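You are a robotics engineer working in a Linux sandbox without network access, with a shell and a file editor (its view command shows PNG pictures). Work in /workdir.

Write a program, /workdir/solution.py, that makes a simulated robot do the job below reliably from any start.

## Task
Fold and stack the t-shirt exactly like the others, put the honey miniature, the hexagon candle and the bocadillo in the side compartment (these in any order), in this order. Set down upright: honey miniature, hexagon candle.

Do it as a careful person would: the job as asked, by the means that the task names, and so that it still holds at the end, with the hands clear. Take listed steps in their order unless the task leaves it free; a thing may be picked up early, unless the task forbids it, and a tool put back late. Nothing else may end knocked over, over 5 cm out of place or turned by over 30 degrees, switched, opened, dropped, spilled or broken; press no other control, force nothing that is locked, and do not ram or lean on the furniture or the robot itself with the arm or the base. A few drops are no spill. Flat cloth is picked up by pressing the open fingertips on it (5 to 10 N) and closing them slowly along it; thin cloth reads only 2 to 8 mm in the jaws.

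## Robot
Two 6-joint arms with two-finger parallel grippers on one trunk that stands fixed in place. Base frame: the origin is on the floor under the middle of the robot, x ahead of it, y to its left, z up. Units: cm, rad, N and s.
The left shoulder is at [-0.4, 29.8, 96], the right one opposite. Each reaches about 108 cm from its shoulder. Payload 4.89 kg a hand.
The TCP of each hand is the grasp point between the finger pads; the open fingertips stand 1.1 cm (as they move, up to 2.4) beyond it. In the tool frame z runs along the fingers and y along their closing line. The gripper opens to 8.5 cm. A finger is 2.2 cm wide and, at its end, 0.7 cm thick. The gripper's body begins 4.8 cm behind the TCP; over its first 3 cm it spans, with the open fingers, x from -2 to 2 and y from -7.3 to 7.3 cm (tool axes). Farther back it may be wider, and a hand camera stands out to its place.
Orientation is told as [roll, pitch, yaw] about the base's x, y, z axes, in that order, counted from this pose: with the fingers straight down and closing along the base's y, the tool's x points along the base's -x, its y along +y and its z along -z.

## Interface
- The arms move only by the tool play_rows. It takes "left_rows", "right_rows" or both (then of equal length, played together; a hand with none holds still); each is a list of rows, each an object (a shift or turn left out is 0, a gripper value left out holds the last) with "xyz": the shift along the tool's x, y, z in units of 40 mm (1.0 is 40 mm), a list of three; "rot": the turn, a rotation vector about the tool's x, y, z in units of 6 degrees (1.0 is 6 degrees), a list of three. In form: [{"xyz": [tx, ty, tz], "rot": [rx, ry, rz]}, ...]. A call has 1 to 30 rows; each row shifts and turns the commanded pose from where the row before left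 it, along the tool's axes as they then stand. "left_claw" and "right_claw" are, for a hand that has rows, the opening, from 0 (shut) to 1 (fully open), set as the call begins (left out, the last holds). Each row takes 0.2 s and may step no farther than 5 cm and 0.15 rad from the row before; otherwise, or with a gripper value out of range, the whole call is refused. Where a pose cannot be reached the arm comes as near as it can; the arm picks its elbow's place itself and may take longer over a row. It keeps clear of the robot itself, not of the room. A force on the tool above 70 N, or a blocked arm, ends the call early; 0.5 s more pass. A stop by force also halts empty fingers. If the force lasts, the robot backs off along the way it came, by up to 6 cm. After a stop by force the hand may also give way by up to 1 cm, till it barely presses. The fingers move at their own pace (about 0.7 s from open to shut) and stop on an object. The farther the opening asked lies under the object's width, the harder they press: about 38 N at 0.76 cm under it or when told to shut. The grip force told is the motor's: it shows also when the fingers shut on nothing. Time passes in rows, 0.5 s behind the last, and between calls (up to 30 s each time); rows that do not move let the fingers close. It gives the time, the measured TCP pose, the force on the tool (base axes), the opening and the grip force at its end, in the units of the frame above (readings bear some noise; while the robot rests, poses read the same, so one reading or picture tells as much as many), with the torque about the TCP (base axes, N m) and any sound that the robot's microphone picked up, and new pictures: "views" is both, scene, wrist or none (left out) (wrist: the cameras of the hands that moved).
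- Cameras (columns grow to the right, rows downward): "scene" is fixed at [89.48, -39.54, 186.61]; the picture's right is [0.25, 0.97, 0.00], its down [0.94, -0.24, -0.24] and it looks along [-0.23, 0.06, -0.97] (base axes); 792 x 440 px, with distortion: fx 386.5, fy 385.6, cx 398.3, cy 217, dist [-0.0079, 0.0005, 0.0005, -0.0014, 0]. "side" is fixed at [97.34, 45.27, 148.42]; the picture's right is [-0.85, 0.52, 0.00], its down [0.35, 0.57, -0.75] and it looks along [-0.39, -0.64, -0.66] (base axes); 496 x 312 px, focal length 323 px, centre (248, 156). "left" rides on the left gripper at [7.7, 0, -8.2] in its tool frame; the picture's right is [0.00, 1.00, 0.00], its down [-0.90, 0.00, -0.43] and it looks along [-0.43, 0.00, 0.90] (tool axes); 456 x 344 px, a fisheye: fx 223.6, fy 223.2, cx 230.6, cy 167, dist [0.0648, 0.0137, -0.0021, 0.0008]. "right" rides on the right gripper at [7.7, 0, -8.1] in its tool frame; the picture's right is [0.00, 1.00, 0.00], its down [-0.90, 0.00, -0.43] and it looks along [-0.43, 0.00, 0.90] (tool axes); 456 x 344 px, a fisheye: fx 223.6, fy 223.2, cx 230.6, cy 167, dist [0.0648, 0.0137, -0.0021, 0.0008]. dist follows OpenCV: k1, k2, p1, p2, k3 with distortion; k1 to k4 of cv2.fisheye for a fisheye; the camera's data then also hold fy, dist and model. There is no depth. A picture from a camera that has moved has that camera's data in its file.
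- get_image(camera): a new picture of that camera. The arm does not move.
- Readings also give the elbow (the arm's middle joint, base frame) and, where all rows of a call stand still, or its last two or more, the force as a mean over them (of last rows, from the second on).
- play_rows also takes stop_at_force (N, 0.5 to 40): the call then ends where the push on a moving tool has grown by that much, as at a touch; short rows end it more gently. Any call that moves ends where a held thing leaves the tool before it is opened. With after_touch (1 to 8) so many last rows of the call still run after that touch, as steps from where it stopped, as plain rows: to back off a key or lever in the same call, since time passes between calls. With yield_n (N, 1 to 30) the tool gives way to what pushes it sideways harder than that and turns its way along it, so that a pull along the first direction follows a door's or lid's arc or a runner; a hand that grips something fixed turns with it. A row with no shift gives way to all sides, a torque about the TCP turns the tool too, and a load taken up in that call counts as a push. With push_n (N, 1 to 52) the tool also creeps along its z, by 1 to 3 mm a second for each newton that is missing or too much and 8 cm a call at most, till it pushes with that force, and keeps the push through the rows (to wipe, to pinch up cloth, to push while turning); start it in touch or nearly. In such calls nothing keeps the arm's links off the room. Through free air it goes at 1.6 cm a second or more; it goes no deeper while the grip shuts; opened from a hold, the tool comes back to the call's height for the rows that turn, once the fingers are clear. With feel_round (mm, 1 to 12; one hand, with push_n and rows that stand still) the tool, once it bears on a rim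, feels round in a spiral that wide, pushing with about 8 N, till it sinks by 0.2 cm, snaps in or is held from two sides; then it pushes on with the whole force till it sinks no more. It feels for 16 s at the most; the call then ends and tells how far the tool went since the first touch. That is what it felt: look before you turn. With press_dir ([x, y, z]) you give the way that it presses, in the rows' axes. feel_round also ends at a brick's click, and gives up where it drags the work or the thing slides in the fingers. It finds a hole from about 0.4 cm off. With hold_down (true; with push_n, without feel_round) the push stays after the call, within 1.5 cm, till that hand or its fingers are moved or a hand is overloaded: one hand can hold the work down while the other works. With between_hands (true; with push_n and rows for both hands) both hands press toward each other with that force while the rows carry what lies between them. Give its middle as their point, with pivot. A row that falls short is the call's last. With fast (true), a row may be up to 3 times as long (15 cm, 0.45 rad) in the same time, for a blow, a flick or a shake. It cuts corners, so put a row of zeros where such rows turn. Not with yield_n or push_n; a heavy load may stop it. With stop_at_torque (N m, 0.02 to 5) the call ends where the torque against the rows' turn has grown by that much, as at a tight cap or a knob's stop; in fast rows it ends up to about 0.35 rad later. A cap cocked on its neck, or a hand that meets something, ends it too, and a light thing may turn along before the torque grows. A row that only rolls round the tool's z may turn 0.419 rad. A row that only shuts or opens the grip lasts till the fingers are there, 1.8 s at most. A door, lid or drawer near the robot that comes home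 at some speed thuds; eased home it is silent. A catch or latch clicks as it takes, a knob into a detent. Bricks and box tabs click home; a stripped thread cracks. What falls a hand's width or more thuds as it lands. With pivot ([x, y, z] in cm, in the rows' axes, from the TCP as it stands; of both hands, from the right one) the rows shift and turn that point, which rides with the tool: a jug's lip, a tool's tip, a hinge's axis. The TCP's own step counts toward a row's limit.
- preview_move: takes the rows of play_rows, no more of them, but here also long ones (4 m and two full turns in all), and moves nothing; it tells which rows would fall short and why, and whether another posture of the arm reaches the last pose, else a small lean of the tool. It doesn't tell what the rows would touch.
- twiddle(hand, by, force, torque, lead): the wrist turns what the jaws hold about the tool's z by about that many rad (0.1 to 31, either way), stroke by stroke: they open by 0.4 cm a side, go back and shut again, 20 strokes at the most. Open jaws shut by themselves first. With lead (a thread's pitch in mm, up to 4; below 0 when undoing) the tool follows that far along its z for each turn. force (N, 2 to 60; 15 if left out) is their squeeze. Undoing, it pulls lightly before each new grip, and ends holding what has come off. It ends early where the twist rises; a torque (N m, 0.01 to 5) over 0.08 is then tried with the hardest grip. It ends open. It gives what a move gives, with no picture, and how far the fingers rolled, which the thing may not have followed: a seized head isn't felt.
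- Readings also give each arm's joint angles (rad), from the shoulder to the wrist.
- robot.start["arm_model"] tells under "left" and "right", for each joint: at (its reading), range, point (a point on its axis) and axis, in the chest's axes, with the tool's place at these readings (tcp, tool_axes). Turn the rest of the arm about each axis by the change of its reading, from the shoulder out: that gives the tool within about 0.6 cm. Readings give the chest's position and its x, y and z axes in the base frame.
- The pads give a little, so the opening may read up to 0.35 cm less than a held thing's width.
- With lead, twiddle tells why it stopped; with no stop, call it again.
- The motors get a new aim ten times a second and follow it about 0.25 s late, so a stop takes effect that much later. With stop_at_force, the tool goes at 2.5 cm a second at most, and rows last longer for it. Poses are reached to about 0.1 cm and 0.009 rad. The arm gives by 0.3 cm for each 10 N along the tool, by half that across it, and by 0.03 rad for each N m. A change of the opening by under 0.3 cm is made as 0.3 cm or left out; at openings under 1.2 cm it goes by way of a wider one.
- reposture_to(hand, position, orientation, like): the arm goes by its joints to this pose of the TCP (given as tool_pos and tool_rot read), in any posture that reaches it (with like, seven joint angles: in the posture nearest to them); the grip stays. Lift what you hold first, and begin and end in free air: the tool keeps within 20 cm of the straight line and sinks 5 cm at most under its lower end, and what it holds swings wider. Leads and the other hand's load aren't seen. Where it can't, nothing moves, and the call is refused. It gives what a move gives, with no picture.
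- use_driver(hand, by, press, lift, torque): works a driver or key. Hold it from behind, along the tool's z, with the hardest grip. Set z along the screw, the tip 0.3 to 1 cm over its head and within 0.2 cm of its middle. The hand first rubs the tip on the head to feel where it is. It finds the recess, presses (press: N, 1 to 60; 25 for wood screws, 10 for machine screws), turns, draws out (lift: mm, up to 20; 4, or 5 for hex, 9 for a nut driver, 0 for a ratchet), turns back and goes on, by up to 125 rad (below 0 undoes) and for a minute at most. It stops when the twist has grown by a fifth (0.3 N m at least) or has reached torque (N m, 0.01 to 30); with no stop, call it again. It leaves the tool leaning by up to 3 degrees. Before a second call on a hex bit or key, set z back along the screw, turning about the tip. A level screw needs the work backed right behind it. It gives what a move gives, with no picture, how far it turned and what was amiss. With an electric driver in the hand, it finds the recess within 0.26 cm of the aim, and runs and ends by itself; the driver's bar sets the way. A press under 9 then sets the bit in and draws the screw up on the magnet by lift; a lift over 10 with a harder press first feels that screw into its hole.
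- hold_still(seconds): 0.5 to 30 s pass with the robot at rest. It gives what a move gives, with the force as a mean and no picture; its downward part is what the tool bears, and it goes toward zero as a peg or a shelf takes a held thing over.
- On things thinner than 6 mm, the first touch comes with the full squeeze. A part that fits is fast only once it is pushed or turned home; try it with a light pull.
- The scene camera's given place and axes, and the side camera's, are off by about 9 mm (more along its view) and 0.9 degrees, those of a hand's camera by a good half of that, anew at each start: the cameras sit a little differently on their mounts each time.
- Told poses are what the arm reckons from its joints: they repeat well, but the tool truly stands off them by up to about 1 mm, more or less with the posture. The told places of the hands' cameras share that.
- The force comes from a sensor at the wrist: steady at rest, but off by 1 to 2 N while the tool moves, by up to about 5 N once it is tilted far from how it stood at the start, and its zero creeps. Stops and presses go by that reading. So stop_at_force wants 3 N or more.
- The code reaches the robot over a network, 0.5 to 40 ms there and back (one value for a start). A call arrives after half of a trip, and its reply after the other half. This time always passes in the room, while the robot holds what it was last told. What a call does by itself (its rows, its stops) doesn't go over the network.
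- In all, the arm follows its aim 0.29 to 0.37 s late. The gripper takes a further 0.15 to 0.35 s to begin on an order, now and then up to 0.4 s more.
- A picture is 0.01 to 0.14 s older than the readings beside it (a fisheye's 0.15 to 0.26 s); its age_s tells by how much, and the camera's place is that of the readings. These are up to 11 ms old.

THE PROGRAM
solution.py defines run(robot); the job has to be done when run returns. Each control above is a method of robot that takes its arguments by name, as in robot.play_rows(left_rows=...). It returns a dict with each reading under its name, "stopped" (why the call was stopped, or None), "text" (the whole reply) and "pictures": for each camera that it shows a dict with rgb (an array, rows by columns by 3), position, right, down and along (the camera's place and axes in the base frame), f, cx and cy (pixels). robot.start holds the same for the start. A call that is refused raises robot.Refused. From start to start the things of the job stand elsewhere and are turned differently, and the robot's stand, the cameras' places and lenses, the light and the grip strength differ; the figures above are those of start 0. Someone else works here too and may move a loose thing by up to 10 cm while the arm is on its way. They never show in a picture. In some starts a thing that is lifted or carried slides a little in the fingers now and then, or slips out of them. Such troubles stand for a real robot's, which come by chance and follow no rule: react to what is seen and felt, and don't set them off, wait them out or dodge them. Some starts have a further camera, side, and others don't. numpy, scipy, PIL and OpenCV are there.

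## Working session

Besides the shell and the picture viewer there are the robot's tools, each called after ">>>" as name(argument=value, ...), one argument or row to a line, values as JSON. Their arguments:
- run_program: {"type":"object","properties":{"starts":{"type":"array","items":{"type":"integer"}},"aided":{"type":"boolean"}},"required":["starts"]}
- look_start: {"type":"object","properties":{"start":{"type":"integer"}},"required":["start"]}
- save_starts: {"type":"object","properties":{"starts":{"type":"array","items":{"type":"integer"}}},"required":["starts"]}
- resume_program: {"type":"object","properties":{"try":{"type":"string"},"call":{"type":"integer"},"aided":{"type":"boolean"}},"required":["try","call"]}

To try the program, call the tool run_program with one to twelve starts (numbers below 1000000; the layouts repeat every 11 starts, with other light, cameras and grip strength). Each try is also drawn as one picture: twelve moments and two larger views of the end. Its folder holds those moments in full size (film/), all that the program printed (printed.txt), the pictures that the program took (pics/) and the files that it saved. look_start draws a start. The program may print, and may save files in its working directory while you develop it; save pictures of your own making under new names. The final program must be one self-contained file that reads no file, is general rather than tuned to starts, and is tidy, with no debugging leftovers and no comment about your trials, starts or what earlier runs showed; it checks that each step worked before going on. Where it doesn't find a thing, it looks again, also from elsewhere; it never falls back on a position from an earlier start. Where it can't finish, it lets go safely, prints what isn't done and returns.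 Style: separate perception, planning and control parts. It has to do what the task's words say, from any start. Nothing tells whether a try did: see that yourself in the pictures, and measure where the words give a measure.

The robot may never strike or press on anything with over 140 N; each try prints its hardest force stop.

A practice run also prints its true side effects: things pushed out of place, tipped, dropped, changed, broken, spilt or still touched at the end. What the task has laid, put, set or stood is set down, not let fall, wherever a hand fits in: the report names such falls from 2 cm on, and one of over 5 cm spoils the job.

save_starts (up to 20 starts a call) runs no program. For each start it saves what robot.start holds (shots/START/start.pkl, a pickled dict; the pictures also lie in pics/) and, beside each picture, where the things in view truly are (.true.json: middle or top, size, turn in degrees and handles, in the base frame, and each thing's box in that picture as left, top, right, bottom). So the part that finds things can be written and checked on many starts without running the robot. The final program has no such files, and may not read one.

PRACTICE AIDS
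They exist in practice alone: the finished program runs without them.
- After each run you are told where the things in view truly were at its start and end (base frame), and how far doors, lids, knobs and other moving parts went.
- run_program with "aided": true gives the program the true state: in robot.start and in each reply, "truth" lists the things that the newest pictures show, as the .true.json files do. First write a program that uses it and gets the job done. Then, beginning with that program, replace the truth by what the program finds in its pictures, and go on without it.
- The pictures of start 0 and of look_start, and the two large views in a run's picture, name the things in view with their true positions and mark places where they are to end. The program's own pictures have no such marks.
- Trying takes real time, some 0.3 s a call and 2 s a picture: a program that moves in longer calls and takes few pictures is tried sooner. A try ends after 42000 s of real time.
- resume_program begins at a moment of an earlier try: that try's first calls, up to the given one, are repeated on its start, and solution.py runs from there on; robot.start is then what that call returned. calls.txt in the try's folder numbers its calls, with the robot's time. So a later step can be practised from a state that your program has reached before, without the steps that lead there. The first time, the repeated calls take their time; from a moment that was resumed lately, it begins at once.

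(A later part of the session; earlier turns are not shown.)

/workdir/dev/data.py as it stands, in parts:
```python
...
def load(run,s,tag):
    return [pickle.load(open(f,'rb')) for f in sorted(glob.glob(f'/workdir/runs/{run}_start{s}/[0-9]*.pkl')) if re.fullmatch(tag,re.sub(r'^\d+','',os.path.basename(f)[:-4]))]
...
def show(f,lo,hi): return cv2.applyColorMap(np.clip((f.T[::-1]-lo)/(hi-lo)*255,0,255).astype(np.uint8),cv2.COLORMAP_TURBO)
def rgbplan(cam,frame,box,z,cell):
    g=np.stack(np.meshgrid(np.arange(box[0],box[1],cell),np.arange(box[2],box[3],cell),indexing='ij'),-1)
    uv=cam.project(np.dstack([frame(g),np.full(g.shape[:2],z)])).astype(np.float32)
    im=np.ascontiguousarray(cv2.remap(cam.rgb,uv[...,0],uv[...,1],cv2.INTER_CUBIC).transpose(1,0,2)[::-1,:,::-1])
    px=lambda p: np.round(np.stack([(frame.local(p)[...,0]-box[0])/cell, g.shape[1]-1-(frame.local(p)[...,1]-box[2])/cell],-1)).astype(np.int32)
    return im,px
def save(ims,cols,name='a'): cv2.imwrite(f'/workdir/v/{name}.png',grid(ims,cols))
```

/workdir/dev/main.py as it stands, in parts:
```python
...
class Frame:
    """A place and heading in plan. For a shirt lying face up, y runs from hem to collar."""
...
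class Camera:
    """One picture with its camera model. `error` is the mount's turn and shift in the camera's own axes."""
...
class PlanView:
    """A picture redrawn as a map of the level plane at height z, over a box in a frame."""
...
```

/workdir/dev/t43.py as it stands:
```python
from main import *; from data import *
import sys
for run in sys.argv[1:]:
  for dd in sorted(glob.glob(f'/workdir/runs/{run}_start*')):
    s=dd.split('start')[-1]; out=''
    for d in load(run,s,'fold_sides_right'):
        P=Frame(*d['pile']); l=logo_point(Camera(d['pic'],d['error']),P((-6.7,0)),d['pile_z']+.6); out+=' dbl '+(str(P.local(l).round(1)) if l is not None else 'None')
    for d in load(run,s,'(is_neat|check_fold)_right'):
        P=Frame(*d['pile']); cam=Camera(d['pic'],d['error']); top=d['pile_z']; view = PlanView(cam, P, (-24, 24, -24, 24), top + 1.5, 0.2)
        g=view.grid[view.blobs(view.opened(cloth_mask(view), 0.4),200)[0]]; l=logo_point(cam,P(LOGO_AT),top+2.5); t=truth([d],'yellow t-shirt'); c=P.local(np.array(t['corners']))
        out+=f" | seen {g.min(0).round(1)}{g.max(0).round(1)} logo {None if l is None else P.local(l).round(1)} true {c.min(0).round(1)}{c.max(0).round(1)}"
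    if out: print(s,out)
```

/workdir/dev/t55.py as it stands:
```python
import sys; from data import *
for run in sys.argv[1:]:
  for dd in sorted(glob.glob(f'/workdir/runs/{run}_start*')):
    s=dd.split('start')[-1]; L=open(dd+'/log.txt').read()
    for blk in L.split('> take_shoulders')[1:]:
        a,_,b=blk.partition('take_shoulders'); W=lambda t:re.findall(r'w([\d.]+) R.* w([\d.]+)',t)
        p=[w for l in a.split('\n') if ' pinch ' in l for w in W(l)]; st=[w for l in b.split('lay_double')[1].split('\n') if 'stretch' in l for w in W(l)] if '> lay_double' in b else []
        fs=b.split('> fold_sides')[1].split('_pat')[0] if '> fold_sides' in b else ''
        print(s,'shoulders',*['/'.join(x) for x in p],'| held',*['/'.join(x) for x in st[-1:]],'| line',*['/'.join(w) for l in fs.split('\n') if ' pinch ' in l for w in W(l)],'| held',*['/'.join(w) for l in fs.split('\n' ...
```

```bash
cd /workdir/dev; CELL=0.11 python rep.py 022 check_fold; python t43.py 022; python t55.py 022; python t46.py 022
```

```text
660 check_ x -9.6..8.9 y -11.8..9.8 size [17.1 19.9] top 3.6 own (0.6,5.1,0.6) (4.4,8.0,0.2) (-0.6,3.2,1.8) (5.1,1.6,0.1) (-1.0,10.0,0.2)
661 check_ x -8.4..8.7 y -10.6..11.3 size [17.  19.7] top 3.9 own (-0.6,6.8,0.5) (3.9,7.9,0.2) (2.5,2.3,0.6) (4.8,4.3,0.1) (0.7,10.3,0.2)
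661 check_ x -8.4..8.7 y -10.6..11.3 size [17.  19.7] top 3.9 own (-0.6,6.8,0.5) (3.9,7.9,0.2) (2.5,2.3,0.6) (4.8,4.3,0.1) (0.7,10.3,0.2)
662 check_ x -8.8..8.4 y -10.4..11.4 size [16.8 19.6] top 4.1 own (0.1,5.2,1.1) (4.9,7.7,0.2) (1.9,1.2,0.7) (4.5,3.8,0.1) (-0.3,9.9,-0.6)
663 check_ x -8.7..9.6 y -11.3..9.8 size [16.1 19.6] top 3.5 own (1.3,5.3,1.0) (4.4,7.9,0.2) (-0.6,1.1,0.9) (5.0,3.3,0.2) (-0.3,9.5,0.2)
664 check_ x -8.8..11.0 y -11.2..10.9 size [16.6 18.9] top 3.3 own (0.7,6.4,0.9) (4.5,8.0,0.2) (-0.6,2.3,0.8) (3.8,2.5,0.2) (-0.5,10.3,0.2)
665 check_ x -9.1..9.3 y -12.4..10.8 size [16.3 19.9] top 4.1 own (-0.3,2.9,0.6) (3.9,6.5,0.4) (-1.1,3.0,1.0) (4.5,3.7,0.1) (-0.6,10.1,0.2)
666 check_ x -9.4..10.2 y -10.6..10.7 size [19.7 19.7] top 3.4 own (-2.4,8.9,0.2) (3.0,8.5,0.2) (0.2,1.8,0.5) (5.3,4.0,0.1) (0.3,10.7,0.2)
667 check_ x -9.2..8.3 y -11.3..11.1 size [15.6 21.2] top 3.5 own (2.4,7.0,0.3) (4.5,9.2,0.2) (2.1,-0.9,0.6) (3.8,1.8,0.1) (-1.4,9.6,0.6)
668 check_ x -9.9..9.1 y -11.2..9.5 size [19.  19.7] top 3.8 own (-1.5,6.3,0.2) (2.4,8.4,0.2) (-1.4,2.0,1.3) (4.1,1.3,0.1) (-1.1,10.1,0.2)
669 check_ x -8.6..8.9 y -12.2..9.8 size [15.  20.1] top 3.7 own (-1.2,5.3,0.6) (2.1,6.9,0.2) (-1.3,3.6,1.6) (5.0,1.4,0.1) (-0.8,9.7,0.2)
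669 check_ x -8.6..8.9 y -12.2..9.8 size [15.  20.1] top 3.7 own (-1.2,5.3,0.6) (2.1,6.9,0.2) (-1.3,3.6,1.6) (5.0,1.4,0.1) (-0.8,9.7,0.2)
669 check_ x -8.6..8.9 y -12.2..9.8 size [15.  20.1] top 3.7 own (-1.2,5.3,0.6) (2.1,6.9,0.2) (-1.3,3.6,1.6) (5.0,1.4,0.1) (-0.8,9.7,0.2)
669 check_ x -8.6..8.9 y -12.2..9.8 size [15.  20.1] top 3.7 own (-1.2,5.3,0.6) (2.1,6.9,0.2) (-1.3,3.6,1.6) (5.0,1.4,0.1) (-0.8,9.7,0.2)
670 check_ x -8.3..8.3 y -11.7..10.7 size [15.8 20.8] top 3.5 own (1.6,5.4,0.6) (2.4,7.9,0.3) (-0.3,0.7,1.8) (4.6,3.0,0.1) (-0.6,9.9,0.5)
673 check_ x -9.3..8.7 y -10.8..10.2 size [16.8 19.4] top 3.5 own (0.0,6.6,0.3) (1.4,7.6,0.2) (-1.0,1.3,1.5) (4.7,2.0,0.1) (-0.4,9.8,-0.1)
660  dbl [-6.2 -0.1] | seen [ -9.4 -12.4][ 9.2 11.4] logo [-0.9  0.2] true [ -9.6 -11.8][8.9 9.8]
661  dbl [-6.9 -0.4] | seen [ -9.2 -10.8][10.2 12.2] logo [-0.2  1.5] true [ -8.4 -10.6][ 8.7 11.3] | seen [ -9.2 -10.4][10.4 12. ] logo [-0.2  1.4] true [ -8.4 -10.6][ 8.7 11.3]
662  dbl [-6.9 -0.3] | seen [ -9.  -11.6][10.  11.6] logo [-1.1  0.7] true [ -8.8 -10.4][ 8.4 11.4]
663  dbl [-6.1 -0.5] | seen [ -8.8 -12. ][ 9.6 11. ] logo [-0.7  0.5] true [ -8.7 -11.3][9.6 9.8]
664  dbl [-6.3 -0.1] | seen [ -9.  -11.2][10.6 12. ] logo [-0.4  0.8] true [ -8.8 -11.2][11.  10.9]
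665  dbl [-6.7 -0.1] | seen [ -9.6 -12.6][10.  11.6] logo [-0.6  0.2] true [ -9.1 -12.4][ 9.3 10.8]
666  dbl [-7.5 -0.3] | seen [ -9.4 -11.4][10.4 11.8] logo [-0.3  0.7] true [ -9.4 -10.6][10.2 10.7]
667  dbl [-6.4 -1. ] | seen [ -9.4 -11. ][ 9.8 11.8] logo [-1.2 -0.2] true [ -9.2 -11.3][ 8.3 11.1]
668  dbl [-6.9 -0.3] | seen [ -9.8 -11.6][ 9.6 11.4] logo [-0.7 -0.1] true [ -9.9 -11.2][9.1 9.5]
669  dbl [-6.3 -0.5] | seen [ -9.8 -14.2][ 9.2 11. ] logo [-1.  -0.1] true [ -8.6 -12.2][8.9 9.8] | seen [ -9.8 -13.6][ 9.2 10.6] logo [-1. -0.] true [ -8.6 -12.2][8.9 9.8] | seen [ -9.8 -13.8][ 9.2 10.4] logo [-1.  -0.1] true [ -8.6 -12.2][8.9 9.8] | seen [-10.  -14.2][ 9.4 11.2] logo [-0.9 -0.1] true [ -8.6 -12.2][8.9 9.8]
670  dbl [-6.3 -0.7] | seen [ -9.2 -12.2][ 9.4 11.6] logo [-1.4  0.2] true [ -8.3 -11.7][ 8.3 10.7]
673  dbl [-6.5 -0.2] | seen [ -9.4 -12.2][10.4 11. ] logo [-1. -0.] true [ -9.3 -10.8][ 8.7 10.2]
660 shoulders 0.23/3.39 0.23/0.23 | held 0.23/0.23 | line 0.64/5.57 0.64/0.64 | held 0.61/0.61 0.61/0.61
661 shoulders 0.25/3.39 0.25/0.2 | held 0.25/0.2 | line 0.48/5.52 0.48/0.59 | held 0.48/0.59 0.48/0.59
662 shoulders 0.23/3.48 0.23/0.29 | held 0.23/0.23 | line 0.6/5.6 0.6/0.68 | held 0.52/0.68
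663 shoulders 0.25/3.46 0.25/0.25 | held 0.25/0.25 | line 0.61/5.4 0.61/0.61 0.58/0.68 | held 0.58/0.65
664 shoulders 0.23/3.37 0.23/0.23 | held 0.23/0.23 | line 0.63/5.61 0.63/0.79 0.63/0.63 | held 0.59/0.59
665 shoulders 0.25/3.44 0.25/0.31 | held 0.25/0.31 | line 0.48/5.57 0.48/0.67 | held 0.48/0.64 0.48/0.64
666 shoulders 0.24/3.4 0.24/0.2 | held 0.24/0.2 | line 0.53/5.56 0.53/0.55 0.53/0.6 | held 0.53/0.6
667 shoulders 0.21/3.39 0.21/0.21 | held 0.21/0.21 | line 0.77/5.56 0.73/0.73 | held 0.73/0.73
668 shoulders 0.24/3.39 0.24/0.21 | held 0.24/0.21 | line 0.45/5.56 0.45/0.63 | held 0.45/0.59 0.45/0.59
669 shoulders 0.24/3.36 0.24/0.19 | held 0.24/0.19 | line 0.6/5.57 0.6/0.48 | held 0.6/0.43
670 shoulders 0.24/3.48 0.24/0.24 | held 0.24/0.24 | line 0.64/5.61 0.64/0.53 | held 0.59/0.53
673 shoulders 0.23/3.38 0.23/0.23 | held 0.23/0.23 | line 0.72/5.59 0.72/0.46 | held 0.65/0.46 0.65/0.46
660 pile [-0.2  0.2] [-0.2  0.2]  |168 L[1 0 7]5.57 R[-1 0 6]5.6 |172 L[1 -1 5]0.64 R[-1 0 6]5.57 |175 L[1 -1 5]0.64 R[0 1 4]0.64
661 pile [0.  0.5] [0.  0.5]  |171 L[1 0 7]5.52 R[0 0 8]5.52 |174 L[1 1 6]0.48 R[0 1 9]5.52 |178 L[1 0 7]0.48 R[0 0 5]0.59
662 pile [ 1.5 -2. ] [ 1.5 -2. ]  |178 L[0 3 9]5.6 R[0 1 9]5.6 |182 L[-1 0 8]0.6 R[1 0 9]5.6 |186 L[-1 0 8]0.6 R[-1 0 7]0.68
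663 pile [-0.1 -0. ] [0. 0.]  |160 L[-1 2 6]0.58 R[1 1 7]5.54 |163 L[-1 2 5]0.58 R[2 1 6]0.68
664 pile [0. 0.] [0. 0.]  |168 L[0 -1 5]0.63 R[1 1 10]5.61 |172 L[0 -1 6]0.63 R[-2 -1 6]0.63
665 pile [ 0.1 -0.1] [ 0.1 -0.1]  |182 L[1 0 8]5.57 R[3 0 10]5.57 |186 L[0 0 6]0.48 R[3 0 10]5.57 |190 L[0 0 6]0.48 R[0 -1 8]0.67
666 pile [0.1 0.1] [0.  0.2]  |160 L[2 1 3]0.53 R[1 1 7]5.56 |164 L[2 1 3]0.53 R[-1 -1 4]0.6
667 pile [-0.3  0.6] [-0.3  0.6]  |170 L[1 2 10]5.6 R[0 2 6]5.56 |175 L[1 1 7]0.77 R[0 2 6]5.56 |179 L[1 1 8]0.73 R[0 -1 5]0.73
668 pile [ 0.2 -0.1] [ 0.2 -0.1]  |151 L[1 0 8]5.56 R[0 -1 7]5.56 |156 L[1 -1 6]0.45 R[-1 -1 7]5.56 |160 L[1 -1 5]0.45 R[-1 -1 4]0.63
669 pile [0.1 0.3] [0.1 0.3]  |162 L[1 1 7]5.57 R[0 1 8]5.59 |165 L[-1 1 2]0.6 R[-1 0 7]5.57 |169 L[-1 1 2]0.6 R[-1 1 5]0.48
670 pile [-0.4  0.5] [-0.4  0.5]  |168 L[1 1 7]5.57 R[1 1 8]5.61 |172 L[1 0 4]0.64 R[1 1 8]5.61 |176 L[1 0 4]0.64 R[0 -1 5]0.53
673 pile [ 1.9 -1.9] [ 2.  -1.9]  |171 L[0 1 9]5.59 R[0 1 6]5.59 |174 L[-2 0 6]0.72 R[0 1 7]5.59 |178 L[-1 -1 6]0.72 R[-1 0 6]0.46
```

```bash
cd /workdir/runs; grep -n "" 022_start666/log.txt | tail -60 | cut -c1-260
```

```text
38:#81 [112s r2175]    shoulder_pinches {l:(14.5 [ 71.31 -26.68  74.69  -0.79   0.21  -0.07]) r:(14.5 [ 91.8  -47.21  74.58   2.36   0.     0.14])} cpu0.0
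39:#83 [116s r2210]      press L[ 70.76 -26.55  77.16] F[-0.5  0.1  2.9] w3.44 R[ 91.74 -47.5   77.24] F[-0.3 -0.2  3.2] w3.4
40:#84 [117s r2246]      press L[ 70.76 -26.55  77.16] F[0.3 0.2 6. ] w3.44 R[ 91.75 -47.49  77.24] F[-1.3 -0.3  4.6] w3.4
41:#85 [118s r2332]      pinch L[ 70.73 -26.55  77.11] F[-0.7 -0.3  5.4] w0.24 R[ 91.75 -47.49  77.24] F[-1.1 -0.2  4.8] w3.4
42:#86 [120s r2429]      pinch L[ 70.73 -26.55  77.11] F[-0.7 -0.5  5.5] w0.24 R[ 91.82 -47.47  77.25] F[0.8 0.8 4.6] w0.2
43:#87 [124s r2574] < take_shoulders ({l:[14.5  38.11] r:[-14.5   38.11]} {l:8.88e-16 r:8.88e-16}) L[ 77.19 -18.98 118.6 ] F[0.  0.1 0.5] w0.24 R[ 97.71 -40.51 118.56] F[-0.8  1.5 -1.5] w0.2
44:#87 [124s r2574] > lay_double
45:#89 [127s r2726]      stretch L[ 48.61  -5.57 123.96] F[-1.  -0.9  0.7] w0.24 R[ 67.55 -31.85 123.88] F[ 0.4 -0.4 -0.8] w0.2
46:#90 [128s r2762]      stretch L[ 48.34  -5.2  123.91] F[-0.4 -1.1  0.6] w0.24 R[ 67.9  -32.24 123.94] F[ 0.3 -0.2 -1.5] w0.2
47:#91 [129s r2797]      stretch L[ 48.01  -4.83 123.95] F[ 0.1 -2.   0.8] w0.24 R[ 68.19 -32.64 123.93] F[-0.1  0.8 -1.1] w0.2
48:#91 [129s r2797]    span 32.0
49:#97 [139s r3221] < lay_double None L[50.78 -2.97 94.32] F[ 2.5 -0.3  0.7] w2.52 R[ 70.68 -30.66  94.28] F[-1.3 -0.1 -0.8] w2.52
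50:#97 [139s r3221] > fold_sides
51:#99 [142s r3230]    fit_hamper (F(61.9,-1.6,213.9) 0.051) cpu0.0
52:#99 [142s r3231]    fit_hamper (F(61.9,-1.6,213.9) 0.051) cpu1.0
53:#101 [146s r3285]      press L[70.4   1.74 81.86] F[-3.  0.  7.] w5.52 R[58.77 -6.57 81.94] F[-1.4 -0.5  5.9] w5.56
54:#103 [150s r3583]      pinch L[70.34  1.82 82.27] F[-2.   0.3  2.6] w0.53 R[58.76 -6.57 81.94] F[-1.3  0.1  5.7] w5.56
55:#105 [154s r3916]      pinch L[70.34  1.82 82.28] F[-2.   0.   2.6] w0.53 R[58.78 -6.58 82.35] F[0.  0.7 4.7] w0.55
56:#110 [160s r4522]      press L[70.35  1.82 82.27] F[-2.1  0.4  3.3] w0.53 R[59.34 -6.19 81.95] F[-1.1  0.2  6.7] w5.56
57:#112 [164s r4801]      pinch L[70.35  1.82 82.27] F[-2.1  0.4  2.8] w0.53 R[59.35 -6.25 82.41] F[1.5 0.1 3.9] w0.6
58:#114 [168s r5029]      stretch L[ 66.21   6.52 115.92] F[-2.9 -0.9 -0.3] w0.53 R[ 54.54  -1.89 115.8 ] F[ 0.3  1.3 -0.9] w0.6
59:#114 [168s r5029]    span 12.4
60:#120 [177s r5561] > _pat
61:#126 [187s r5774] < _pat None L[76.73 -5.65 89.63] F[-1.6  0.3  0.1] w3.0 R[ 63.29 -15.33  89.55] F[-0.7  0.2  0.3] w2.95
62:#126 [187s r5774] < fold_sides None L[76.73 -5.65 89.63] F[-1.6  0.3  0.1] w3.0 R[ 63.29 -15.33  89.55] F[-0.7  0.2  0.3] w2.95
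63:#126 [187s r5774] > check_fold
64:#128 [190s r5783]    judge_fold (0.95 1.51) cpu0.0
65:#128 [190s r5783] < check_fold None L[ 46.63  36.23 108.39] F[-0.2  0.   0.4] w8.52 R[ 59.45  -8.87 114.34] F[ 0.6  0.7 -1. ] w8.52
66:#128 [190s r5783] > put_down
67:#128 [190s r5783] < put_down None L[ 46.63  36.23 108.39] F[-0.2  0.   0.4] w8.52 R[ 59.45  -8.87 114.34] F[ 0.6  0.7 -1. ] w8.52
68:#131 [193s r5791]    fit_hamper (F(62.0,-1.6,214.1) 0.0671) cpu0.0
69:#131 [193s r5792]    fit_hamper (F(62.0,-1.6,214.1) 0.0671) cpu1.0
70:#137 [200s r5812]    spot_gifts ((1 [ 48.76 -21.55]) (1 [ 54.72 -25.91]) (-1 [ 42.44 -16.76])) cpu0.1
71:#139 [202s r5820]    fit_gift (bocad [ 42.47 -16.81] -0.636 0.69) cpu0.1
72:#139 [202s r5820] > _carry
73:#142 [210s r5841]      grasp L[ 34.99  62.04 114.57] F[-0.2  0.4  0.2] w8.52 R[ 42.39 -16.87  77.96] F[0.1 0.4 0.2] w3.4 g0.0/16.9
74:#144 [215s r5862]   touch touch_down stopped in row 7 (right hand): the force on the tool changed by as much as was asked; the commanded pose now l L[ 34.99  62.04 114.57] F[-0.1  0.  -0.1] w8.52 R[61.61 13.62 77.8 ] F[0.  0.1 0. ] w3.4
75:#146 [218s r5871] < _carry None L[ 34.99  62.04 114.57] F[0.1 0.3 0.1] w8.52 R[61.62 13.6  89.74] F[ 1.   0.7 -1. ] w4.92
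76:#148 [220s r5878]    fit_gift (bocad [61.65 13.69] 0.592 0.604) cpu0.1
77:#150 [222s r5885]    fit_gift (hexag [ 48.73 -21.52] 0.419 0.897) cpu0.0
78:#150 [222s r5885] > _carry
79:#153 [230s r5905]      grasp L[ 34.99  62.04 114.57] F[0.1 0.2 0.3] w8.52 R[ 48.73 -21.48  79.21] F[ 0.2  0.2 -1.3] w3.64 g0.1/18.3
80:#155 [236s r5924]   touch touch_down stopped in row 7 (right hand): the force on the tool changed by as much as was asked; the commanded pose now l L[ 34.99  62.04 114.57] F[0.1 0.5 0. ] w8.52 R[54.78  8.97 79.05] F[0.5 1.  0. ] w3.64
81:#157 [239s r5932] < _carry None L[ 35.    62.04 114.57] F[ 0.   0.2 -0.2] w8.52 R[54.77  8.93 91.07] F[-0.4 -0.1 -1. ] w5.16
82:#159 [241s r5938]    fit_gift (hexag [54.78  8.97] -0.462 0.962) cpu0.0
83:#161 [243s r5946]    fit_gift (honey [ 54.69 -25.86] 0 0.905) cpu0.0
84:#161 [243s r5946] > _carry
85:#164 [250s r5962]      grasp L[ 34.99  62.04 114.57] F[-0.2  0.3 -0.1] w8.52 R[ 54.87 -25.83  79.86] F[ 0.6 -0.5 -0.4] w4.2 g0.0/16.5
86:#165 [252s r5967]   !! carry stopped in row 5 (right hand): the held thing left the tool; the commanded pose is now the measured one L[ 35.    62.03 114.57] F[-0.1  0.2 -0.2] w8.52 R[ 48.83 -16.22  83.68] F[ 0.2  0.9 -0.6] w3.79
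87:#165 [252s r5967] < SETBACK _carry stopped in row 5 (right hand): the held thing left the tool; the commanded pose is now the measured one L[ 35.    62.03 114.57] F[-0.1  0.2 -0.2] w8.52 R[ 48.83 -16.22  83.68] F[ 0.2  0.9 -0.6] w3.79
88:#169 [256s r5981]    fit_hamper (F(62.0,-1.6,214.1) 0.068) cpu0.0
89:#169 [256s r5982]    fit_hamper (F(62.0,-1.6,214.1) 0.068) cpu1.0
90:#175 [263s r6002]    spot_gifts () cpu0.1
91:#181 [269s r6022]    spot_gifts ((1 [53.61  7.41]) (-1 [61.48 13.01])) cpu0.1
92:#187 [275s r6042]    spot_gifts ((1 [53.71  8.1 ]) (-1 [61.07 13.23])) cpu0.2
93:#193 [282s r6061]    spot_gifts ((1 [53.9  8. ]) (-1 [61.07 13.23])) cpu0.3
94:#199 [289s r6082]    spot_gifts ((1 [54.01  8.16]) (-1 [61.16 13.32])) cpu0.4
95:#205 [295s r6102]    spot_gifts ((1 [54.18  8.18]) (-1 [61.26 13.25])) cpu0.5
96:#211 [302s r6122]    spot_gifts ((1 [54.18  8.18]) (-1 [61.26 13.25])) cpu0.5
97:#214 [305s r6132] end
```

View /workdir/v/a.png

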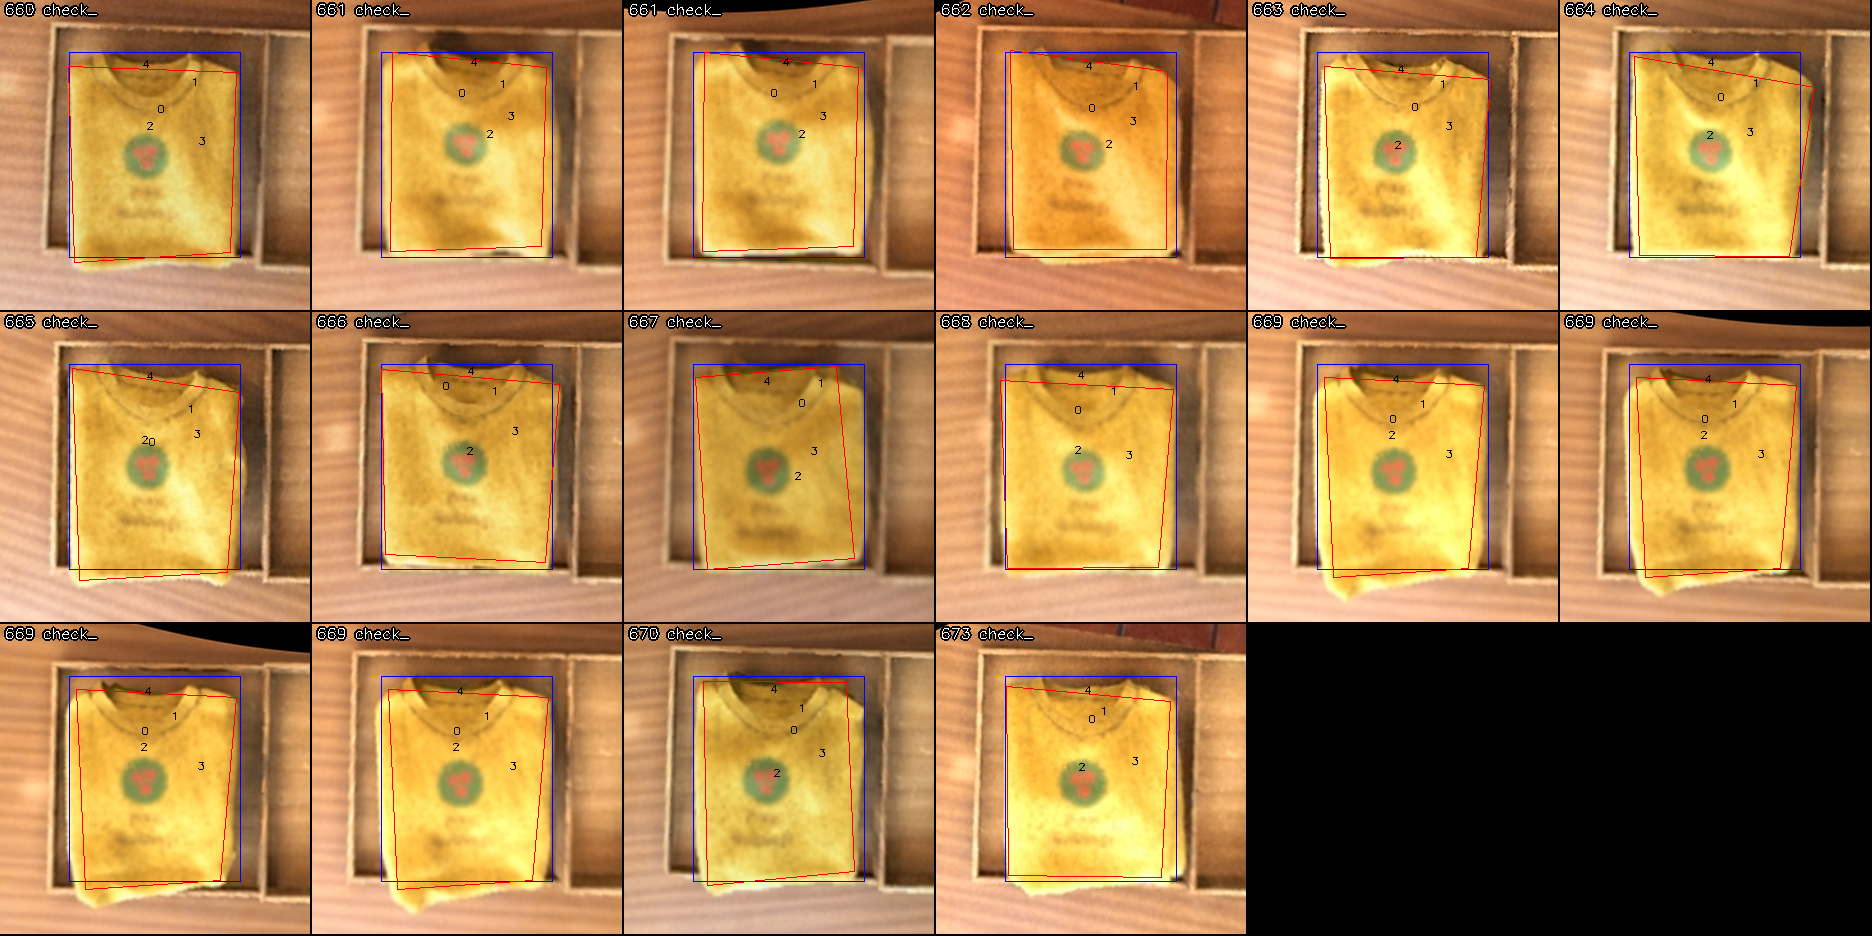

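View /workdir/runs/022_start666/film.png

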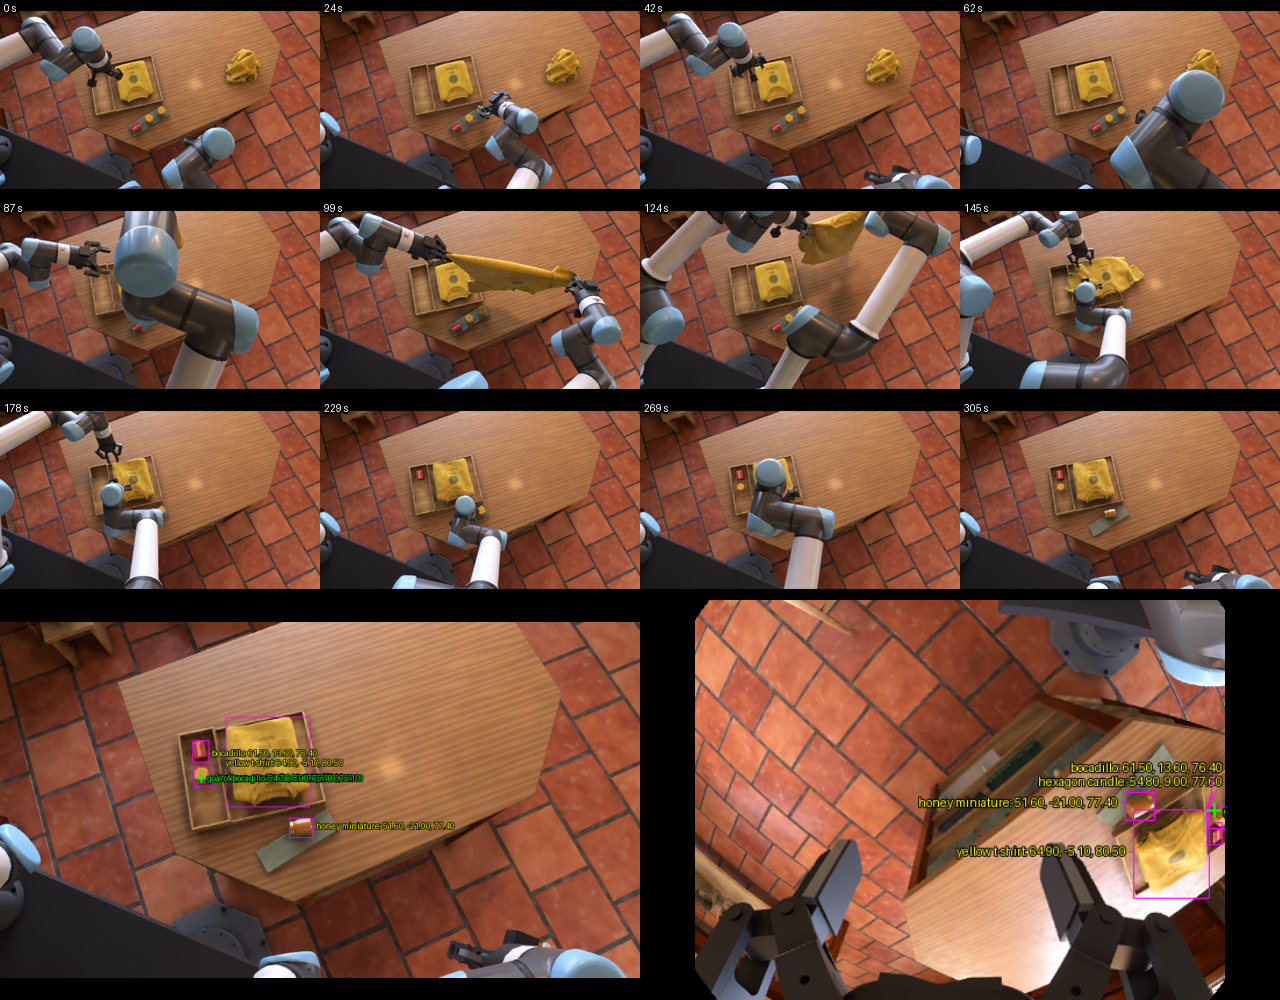

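```bash
cd /workdir/runs; grep -H "left the tool" 0{14,15,16,17,18,22}_start*/log.txt | grep '!!' | cut -c1-250 | sed 's/the held thing left the tool; the commanded pose is now the measured one//'; echo; for r in 014 015 016 017 018 022; do echo $r $(grep -l "> _carry" ${r}_start*/log.txt | wc -l) $(cat ${r}_start*/log.txt | grep -c "> _carry"); done
```

```text
015_start330/log.txt:#143 [196s r5199]   !! carry stopped in row 7 (right hand):  L[ 34.81  61.84 114.57] F[-0.5 -0.2 -0.2] w8.51 R[51.01 -3.2  83.77] F[-0.1 -0.3  0.2] w3.76
015_start334/log.txt:#110 [166s r4993]   !! put_down stopped in row 8 (left hand):  L[ 60.71  -5.68 112.65] F[ 2.   0.  -0.3] w0.0 R[ 52.18 -17.57  82.17] F[1.2 0.  2.2] w0.48
015_start337/log.txt:#89 [127s r2676]   !! pinch stopped in row 1 (right hand):  L[ 40.07  38.05 108.4 ] F[1.8 0.2 0.7] w8.48 R[ 52.97 -28.23  76.86] F[-1.6  0.5  2.9] w0.0
016_start1004/log.txt:#93 [124s r257]   !! carry stopped in row 6 (right hand):  L[ 34.91  61.99 114.47] F[ 0.3 -0.3  0.2] w8.52 R[ 47.16 -28.5   81.85] F[ 0.6 -0.8 -0.1] w2.92
016_start1010/log.txt:#82 [106s r232]   !! carry stopped in row 10 (right hand):  L[ 34.94  62.04 114.41] F[-0.5  0.1  0.4] w8.52 R[47.78 -8.9  83.09] F[ 0.  -0.2 -0.3] w3.16
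017_start441/log.txt:#95 [137s r2057]   !! lay_double stopped in row 9 (left hand):  L[55.49 -7.59 87.63] F[-0.5 -1.3 -0.3] w0.0 R[ 72.68 -35.54  87.6 ] F[-0.1  3.6  0. ] w0.2
017_start445/log.txt:#172 [264s r5181]   !! lay_double stopped in row 12 (left hand):  L[ 50.5  -14.14  82.6 ] F[ 2.6  1.  -0.2] w0.0 R[ 79.2  -29.87  82.43] F[-0.4 -0.2  1.7] w0
017_start447/log.txt:#118 [176s r3124]   !! lay_double stopped in row 12 (right hand):  L[ 56.27 -13.06  82.43] F[-1.4 -0.9  1.1] w0.22 R[ 68.72 -42.3   82.3 ] F[ 2.5 -0.4  0.6] 
017_start449/log.txt:#194 [286s r5539]   !! pinch stopped in row 1 (left hand):  L[ 73.14 -32.74  77.06] F[0.2 1.5 3. ] w0.0 R[103.77 -46.75  77.27] F[-1.8 -0.1  5.4] w3.04
022_start666/log.txt:#165 [252s r5967]   !! carry stopped in row 5 (right hand):  L[ 35.    62.03 114.57] F[-0.1  0.2 -0.2] w8.52 R[ 48.83 -16.22  83.68] F[ 0.2  0.9 -0.6] w3.79
022_start667/log.txt:#147 [225s r6264]   !! carry stopped in row 8 (right hand):  L[ 34.83  61.93 114.5 ] F[-1.  -0.4 -0.1] w8.5 R[43.99 -6.65 83.18] F[ 0.1 -0.2 -0.3] w3.11

014 11 33
015 3 10
016 12 38
017 7 21
018 9 30
022 12 37
```

```bash
cd /workdir/runs/022_start666; ls *.pkl | tail -32 | tr '\n' ' '; cd /workdir/dev; cat data.py | head -60; cat mont.py | head -40
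```

```text
043find_gifts_right.pkl 044find_gifts_right.pkl 045find_gifts_right.pkl 046inspect_right.pkl 047inspect_right.pkl 048inspect_right.pkl 049inspect_right.pkl 050inspect_right.pkl 051pack_right.pkl 052find_gifts_right.pkl 053find_gifts_right.pkl 054find_gifts_right.pkl 055find_gifts_right.pkl 056find_gifts_right.pkl 057find_gifts_right.pkl 058find_gifts_right.pkl 059find_gifts_right.pkl 060find_gifts_right.pkl 061find_gifts_right.pkl 062find_gifts_right.pkl 063find_gifts_right.pkl 064find_gifts_right.pkl 065find_gifts_right.pkl 066find_gifts_right.pkl 067find_gifts_right.pkl 068find_gifts_right.pkl 069find_gifts_right.pkl 070find_gifts_right.pkl 071find_gifts_right.pkl 072find_gifts_right.pkl 073end_scene.pkl 074end_side.pkl import glob, pickle, os, re, cv2, numpy as np
from mont import grid, label
np.set_printoptions(precision=2, suppress=True, linewidth=200)
S13=(44,45,134,47,48,49,50,51,52,53,54,145)
def load(run,s,tag):
    return [pickle.load(open(f,'rb')) for f in sorted(glob.glob(f'/workdir/runs/{run}_start{s}/[0-9]*.pkl')) if re.fullmatch(tag,re.sub(r'^\d+','',os.path.basename(f)[:-4]))]
def truth(ds,name):
    for d in ds:
        for t in d.get('truth') or []:
            if t['name']==name and not (name.startswith('folded') and t['centre'][2]<77): return t
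def show(f,lo,hi): return cv2.applyColorMap(np.clip((f.T[::-1]-lo)/(hi-lo)*255,0,255).astype(np.uint8),cv2.COLORMAP_TURBO)
def rgbplan(cam,frame,box,z,cell):
    g=np.stack(np.meshgrid(np.arange(box[0],box[1],cell),np.arange(box[2],box[3],cell),indexing='ij'),-1)
    uv=cam.project(np.dstack([frame(g),np.full(g.shape[:2],z)])).astype(np.float32)
    im=np.ascontiguousarray(cv2.remap(cam.rgb,uv[...,0],uv[...,1],cv2.INTER_CUBIC).transpose(1,0,2)[::-1,:,::-1])
    px=lambda p: np.round(np.stack([(frame.local(p)[...,0]-box[0])/cell, g.shape[1]-1-(frame.local(p)[...,1]-box[2])/cell],-1)).astype(np.int32)
    return im,px
def save(ims,cols,name='a'): cv2.imwrite(f'/workdir/v/{name}.png',grid(ims,cols))
#!/usr/bin/env python3
"""mont.py out cols height files... (pkl or png)"""
import sys, pickle, cv2, numpy as np, os
def load(f):
    if f.endswith('.pkl'): return np.ascontiguousarray(pickle.load(open(f,'rb'))['pic']['rgb'][...,::-1])
    return cv2.imread(f)
def grid(ims, cols, H=None):
    if H: ims=[cv2.resize(i,(int(i.shape[1]*H/i.shape[0]),H),interpolation=cv2.INTER_CUBIC if H>i.shape[0] else cv2.INTER_AREA) for i in ims]
    h=max(i.shape[0] for i in ims)
    ims=[np.pad(i,((0,h-i.shape[0]),(0,2),(0,0))) for i in ims]
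    rows=[np.hstack(ims[i:i+cols]) for i in range(0,len(ims),cols)]
    w=max(r.shape[1] for r in rows)
    return np.vstack([np.pad(r,((0,2),(0,w-r.shape[1]),(0,0))) for r in rows])
def label(im,t):
    cv2.putText(im,t,(4,14),0,0.5,(0,0,0),3); cv2.putText(im,t,(4,14),0,0.5,(255,255,255),1); return im
if __name__=='__main__':
    out,cols,H=sys.argv[1],int(sys.argv[2]),int(sys.argv[3]); ims=[]
    for f in sys.argv[4:]:
        i=load(f); i=cv2.resize(i,(int(i.shape[1]*H/i.shape[0]),H),interpolation=cv2.INTER_CUBIC if H>i.shape[0] else cv2.INTER_AREA)
        ims.append(label(i,f.split('start')[-1].rsplit('.',1)[0]))
    cv2.imwrite(out,grid(ims,cols))
```

```bash
cd /workdir/dev; cat > t60.py <<'EOF'
from data import *
from main import *
ds=load('022',666,'find_gifts_right')
ims=[]
for d in ds[3:9]:
    cam=Camera(d['pic'],d['error']); F=Frame((51.6,-21),np.pi/2)
    im,px=rgbplan(cam,F,(-12,12,-12,12),77.4,0.08); ims.append(im)
for d in ds[3:9]:
    cam=Camera(d['pic'],d['error']); v=PlanView(cam,F,(-12,12,-12,12),77.4,0.08); ims.append(show(v.yellowness,-0.4,0.8))
for d in ds[3:9]:
    cam=Camera(d['pic'],d['error']); v=PlanView(cam,F,(-12,12,-12,12),77.4,0.08); ims.append(show(v.warmth,-0.2,2))
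save(ims,6)
print([t for t in ds[3]['truth']])
EOF
python t60.py
```

```text
[{'name': 'yellow t-shirt', 'centre': [64.9, -5.1, 80.5], 'corners': [[51.6, -2.6, 80.2], [61.8, -19.4, 80.0], [78.0, -7.2, 80.7], [68.4, 7.7, 81.3]], 'top_z': 82.6, 'own_corners': [[59.1, -12.7, 79.4], [56.3, -8.0, 79.4], [63.3, -6.4, 79.7], [58.6, -3.6, 79.3]], 'lies_open': 0.28, 'neck': [56.1, -11.5, 79.4]}, {'name': 'honey miniature', 'centre': [54.6, -25.8, 78.1], 'size': [4.2, 4.2, 5.7], 'yaw': 144.0, 'tilt': 0, 'foot_top_z': [75.3, 81.0]}, {'name': 'side compartment', 'top': [54.7, 8.9, 75.1], 'size': [9.0, 26.4], 'yaw': 125.0}, {'name': 'hexagon candle', 'centre': [48.7, -21.5, 77.8], 'size': [4.2, 3.6, 5.0], 'yaw': 144.0, 'tilt': 0, 'foot_top_z': [75.3, 80.3]}, {'name': 'bocadillo', 'centre': [42.4, -16.8, 76.6], 'size': [5.0, 3.4, 2.6], 'yaw': 144.0, 'tilt': 0, 'foot_top_z': [75.3, 77.9]}, {'name': 'gift board', 'centre': [48.3, -21.2, 74.9], 'size': [22.0, 6.5, 0.8], 'yaw': 144.0, 'tilt': 0, 'foot_top_z': [74.5, 75.3]}, {'name': 'folded yellow t-shirt', 'centre': [64.8, -5.6, 78.2], 'size': [18.9, 22.9, 2.1], 'yaw': 125.0, 'tilt': 0, 'foot_top_z': [77.2, 79.3]}, {'name': 'folded yellow t-shirt', 'centre': [64.2, -5.2, 76.1], 'size': [18.9, 22.9, 2.1], 'yaw': 124.0, 'tilt': 0, 'foot_top_z': [74.9, 77.3]}, {'name': 'gift hamper', 'centre': [62.0, -1.6, 76.3], 'size': [36.0, 28.0, 3.6], 'yaw': 125.0, 'tilt': 0, 'foot_top_z': [74.5, 78.1]}]
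```

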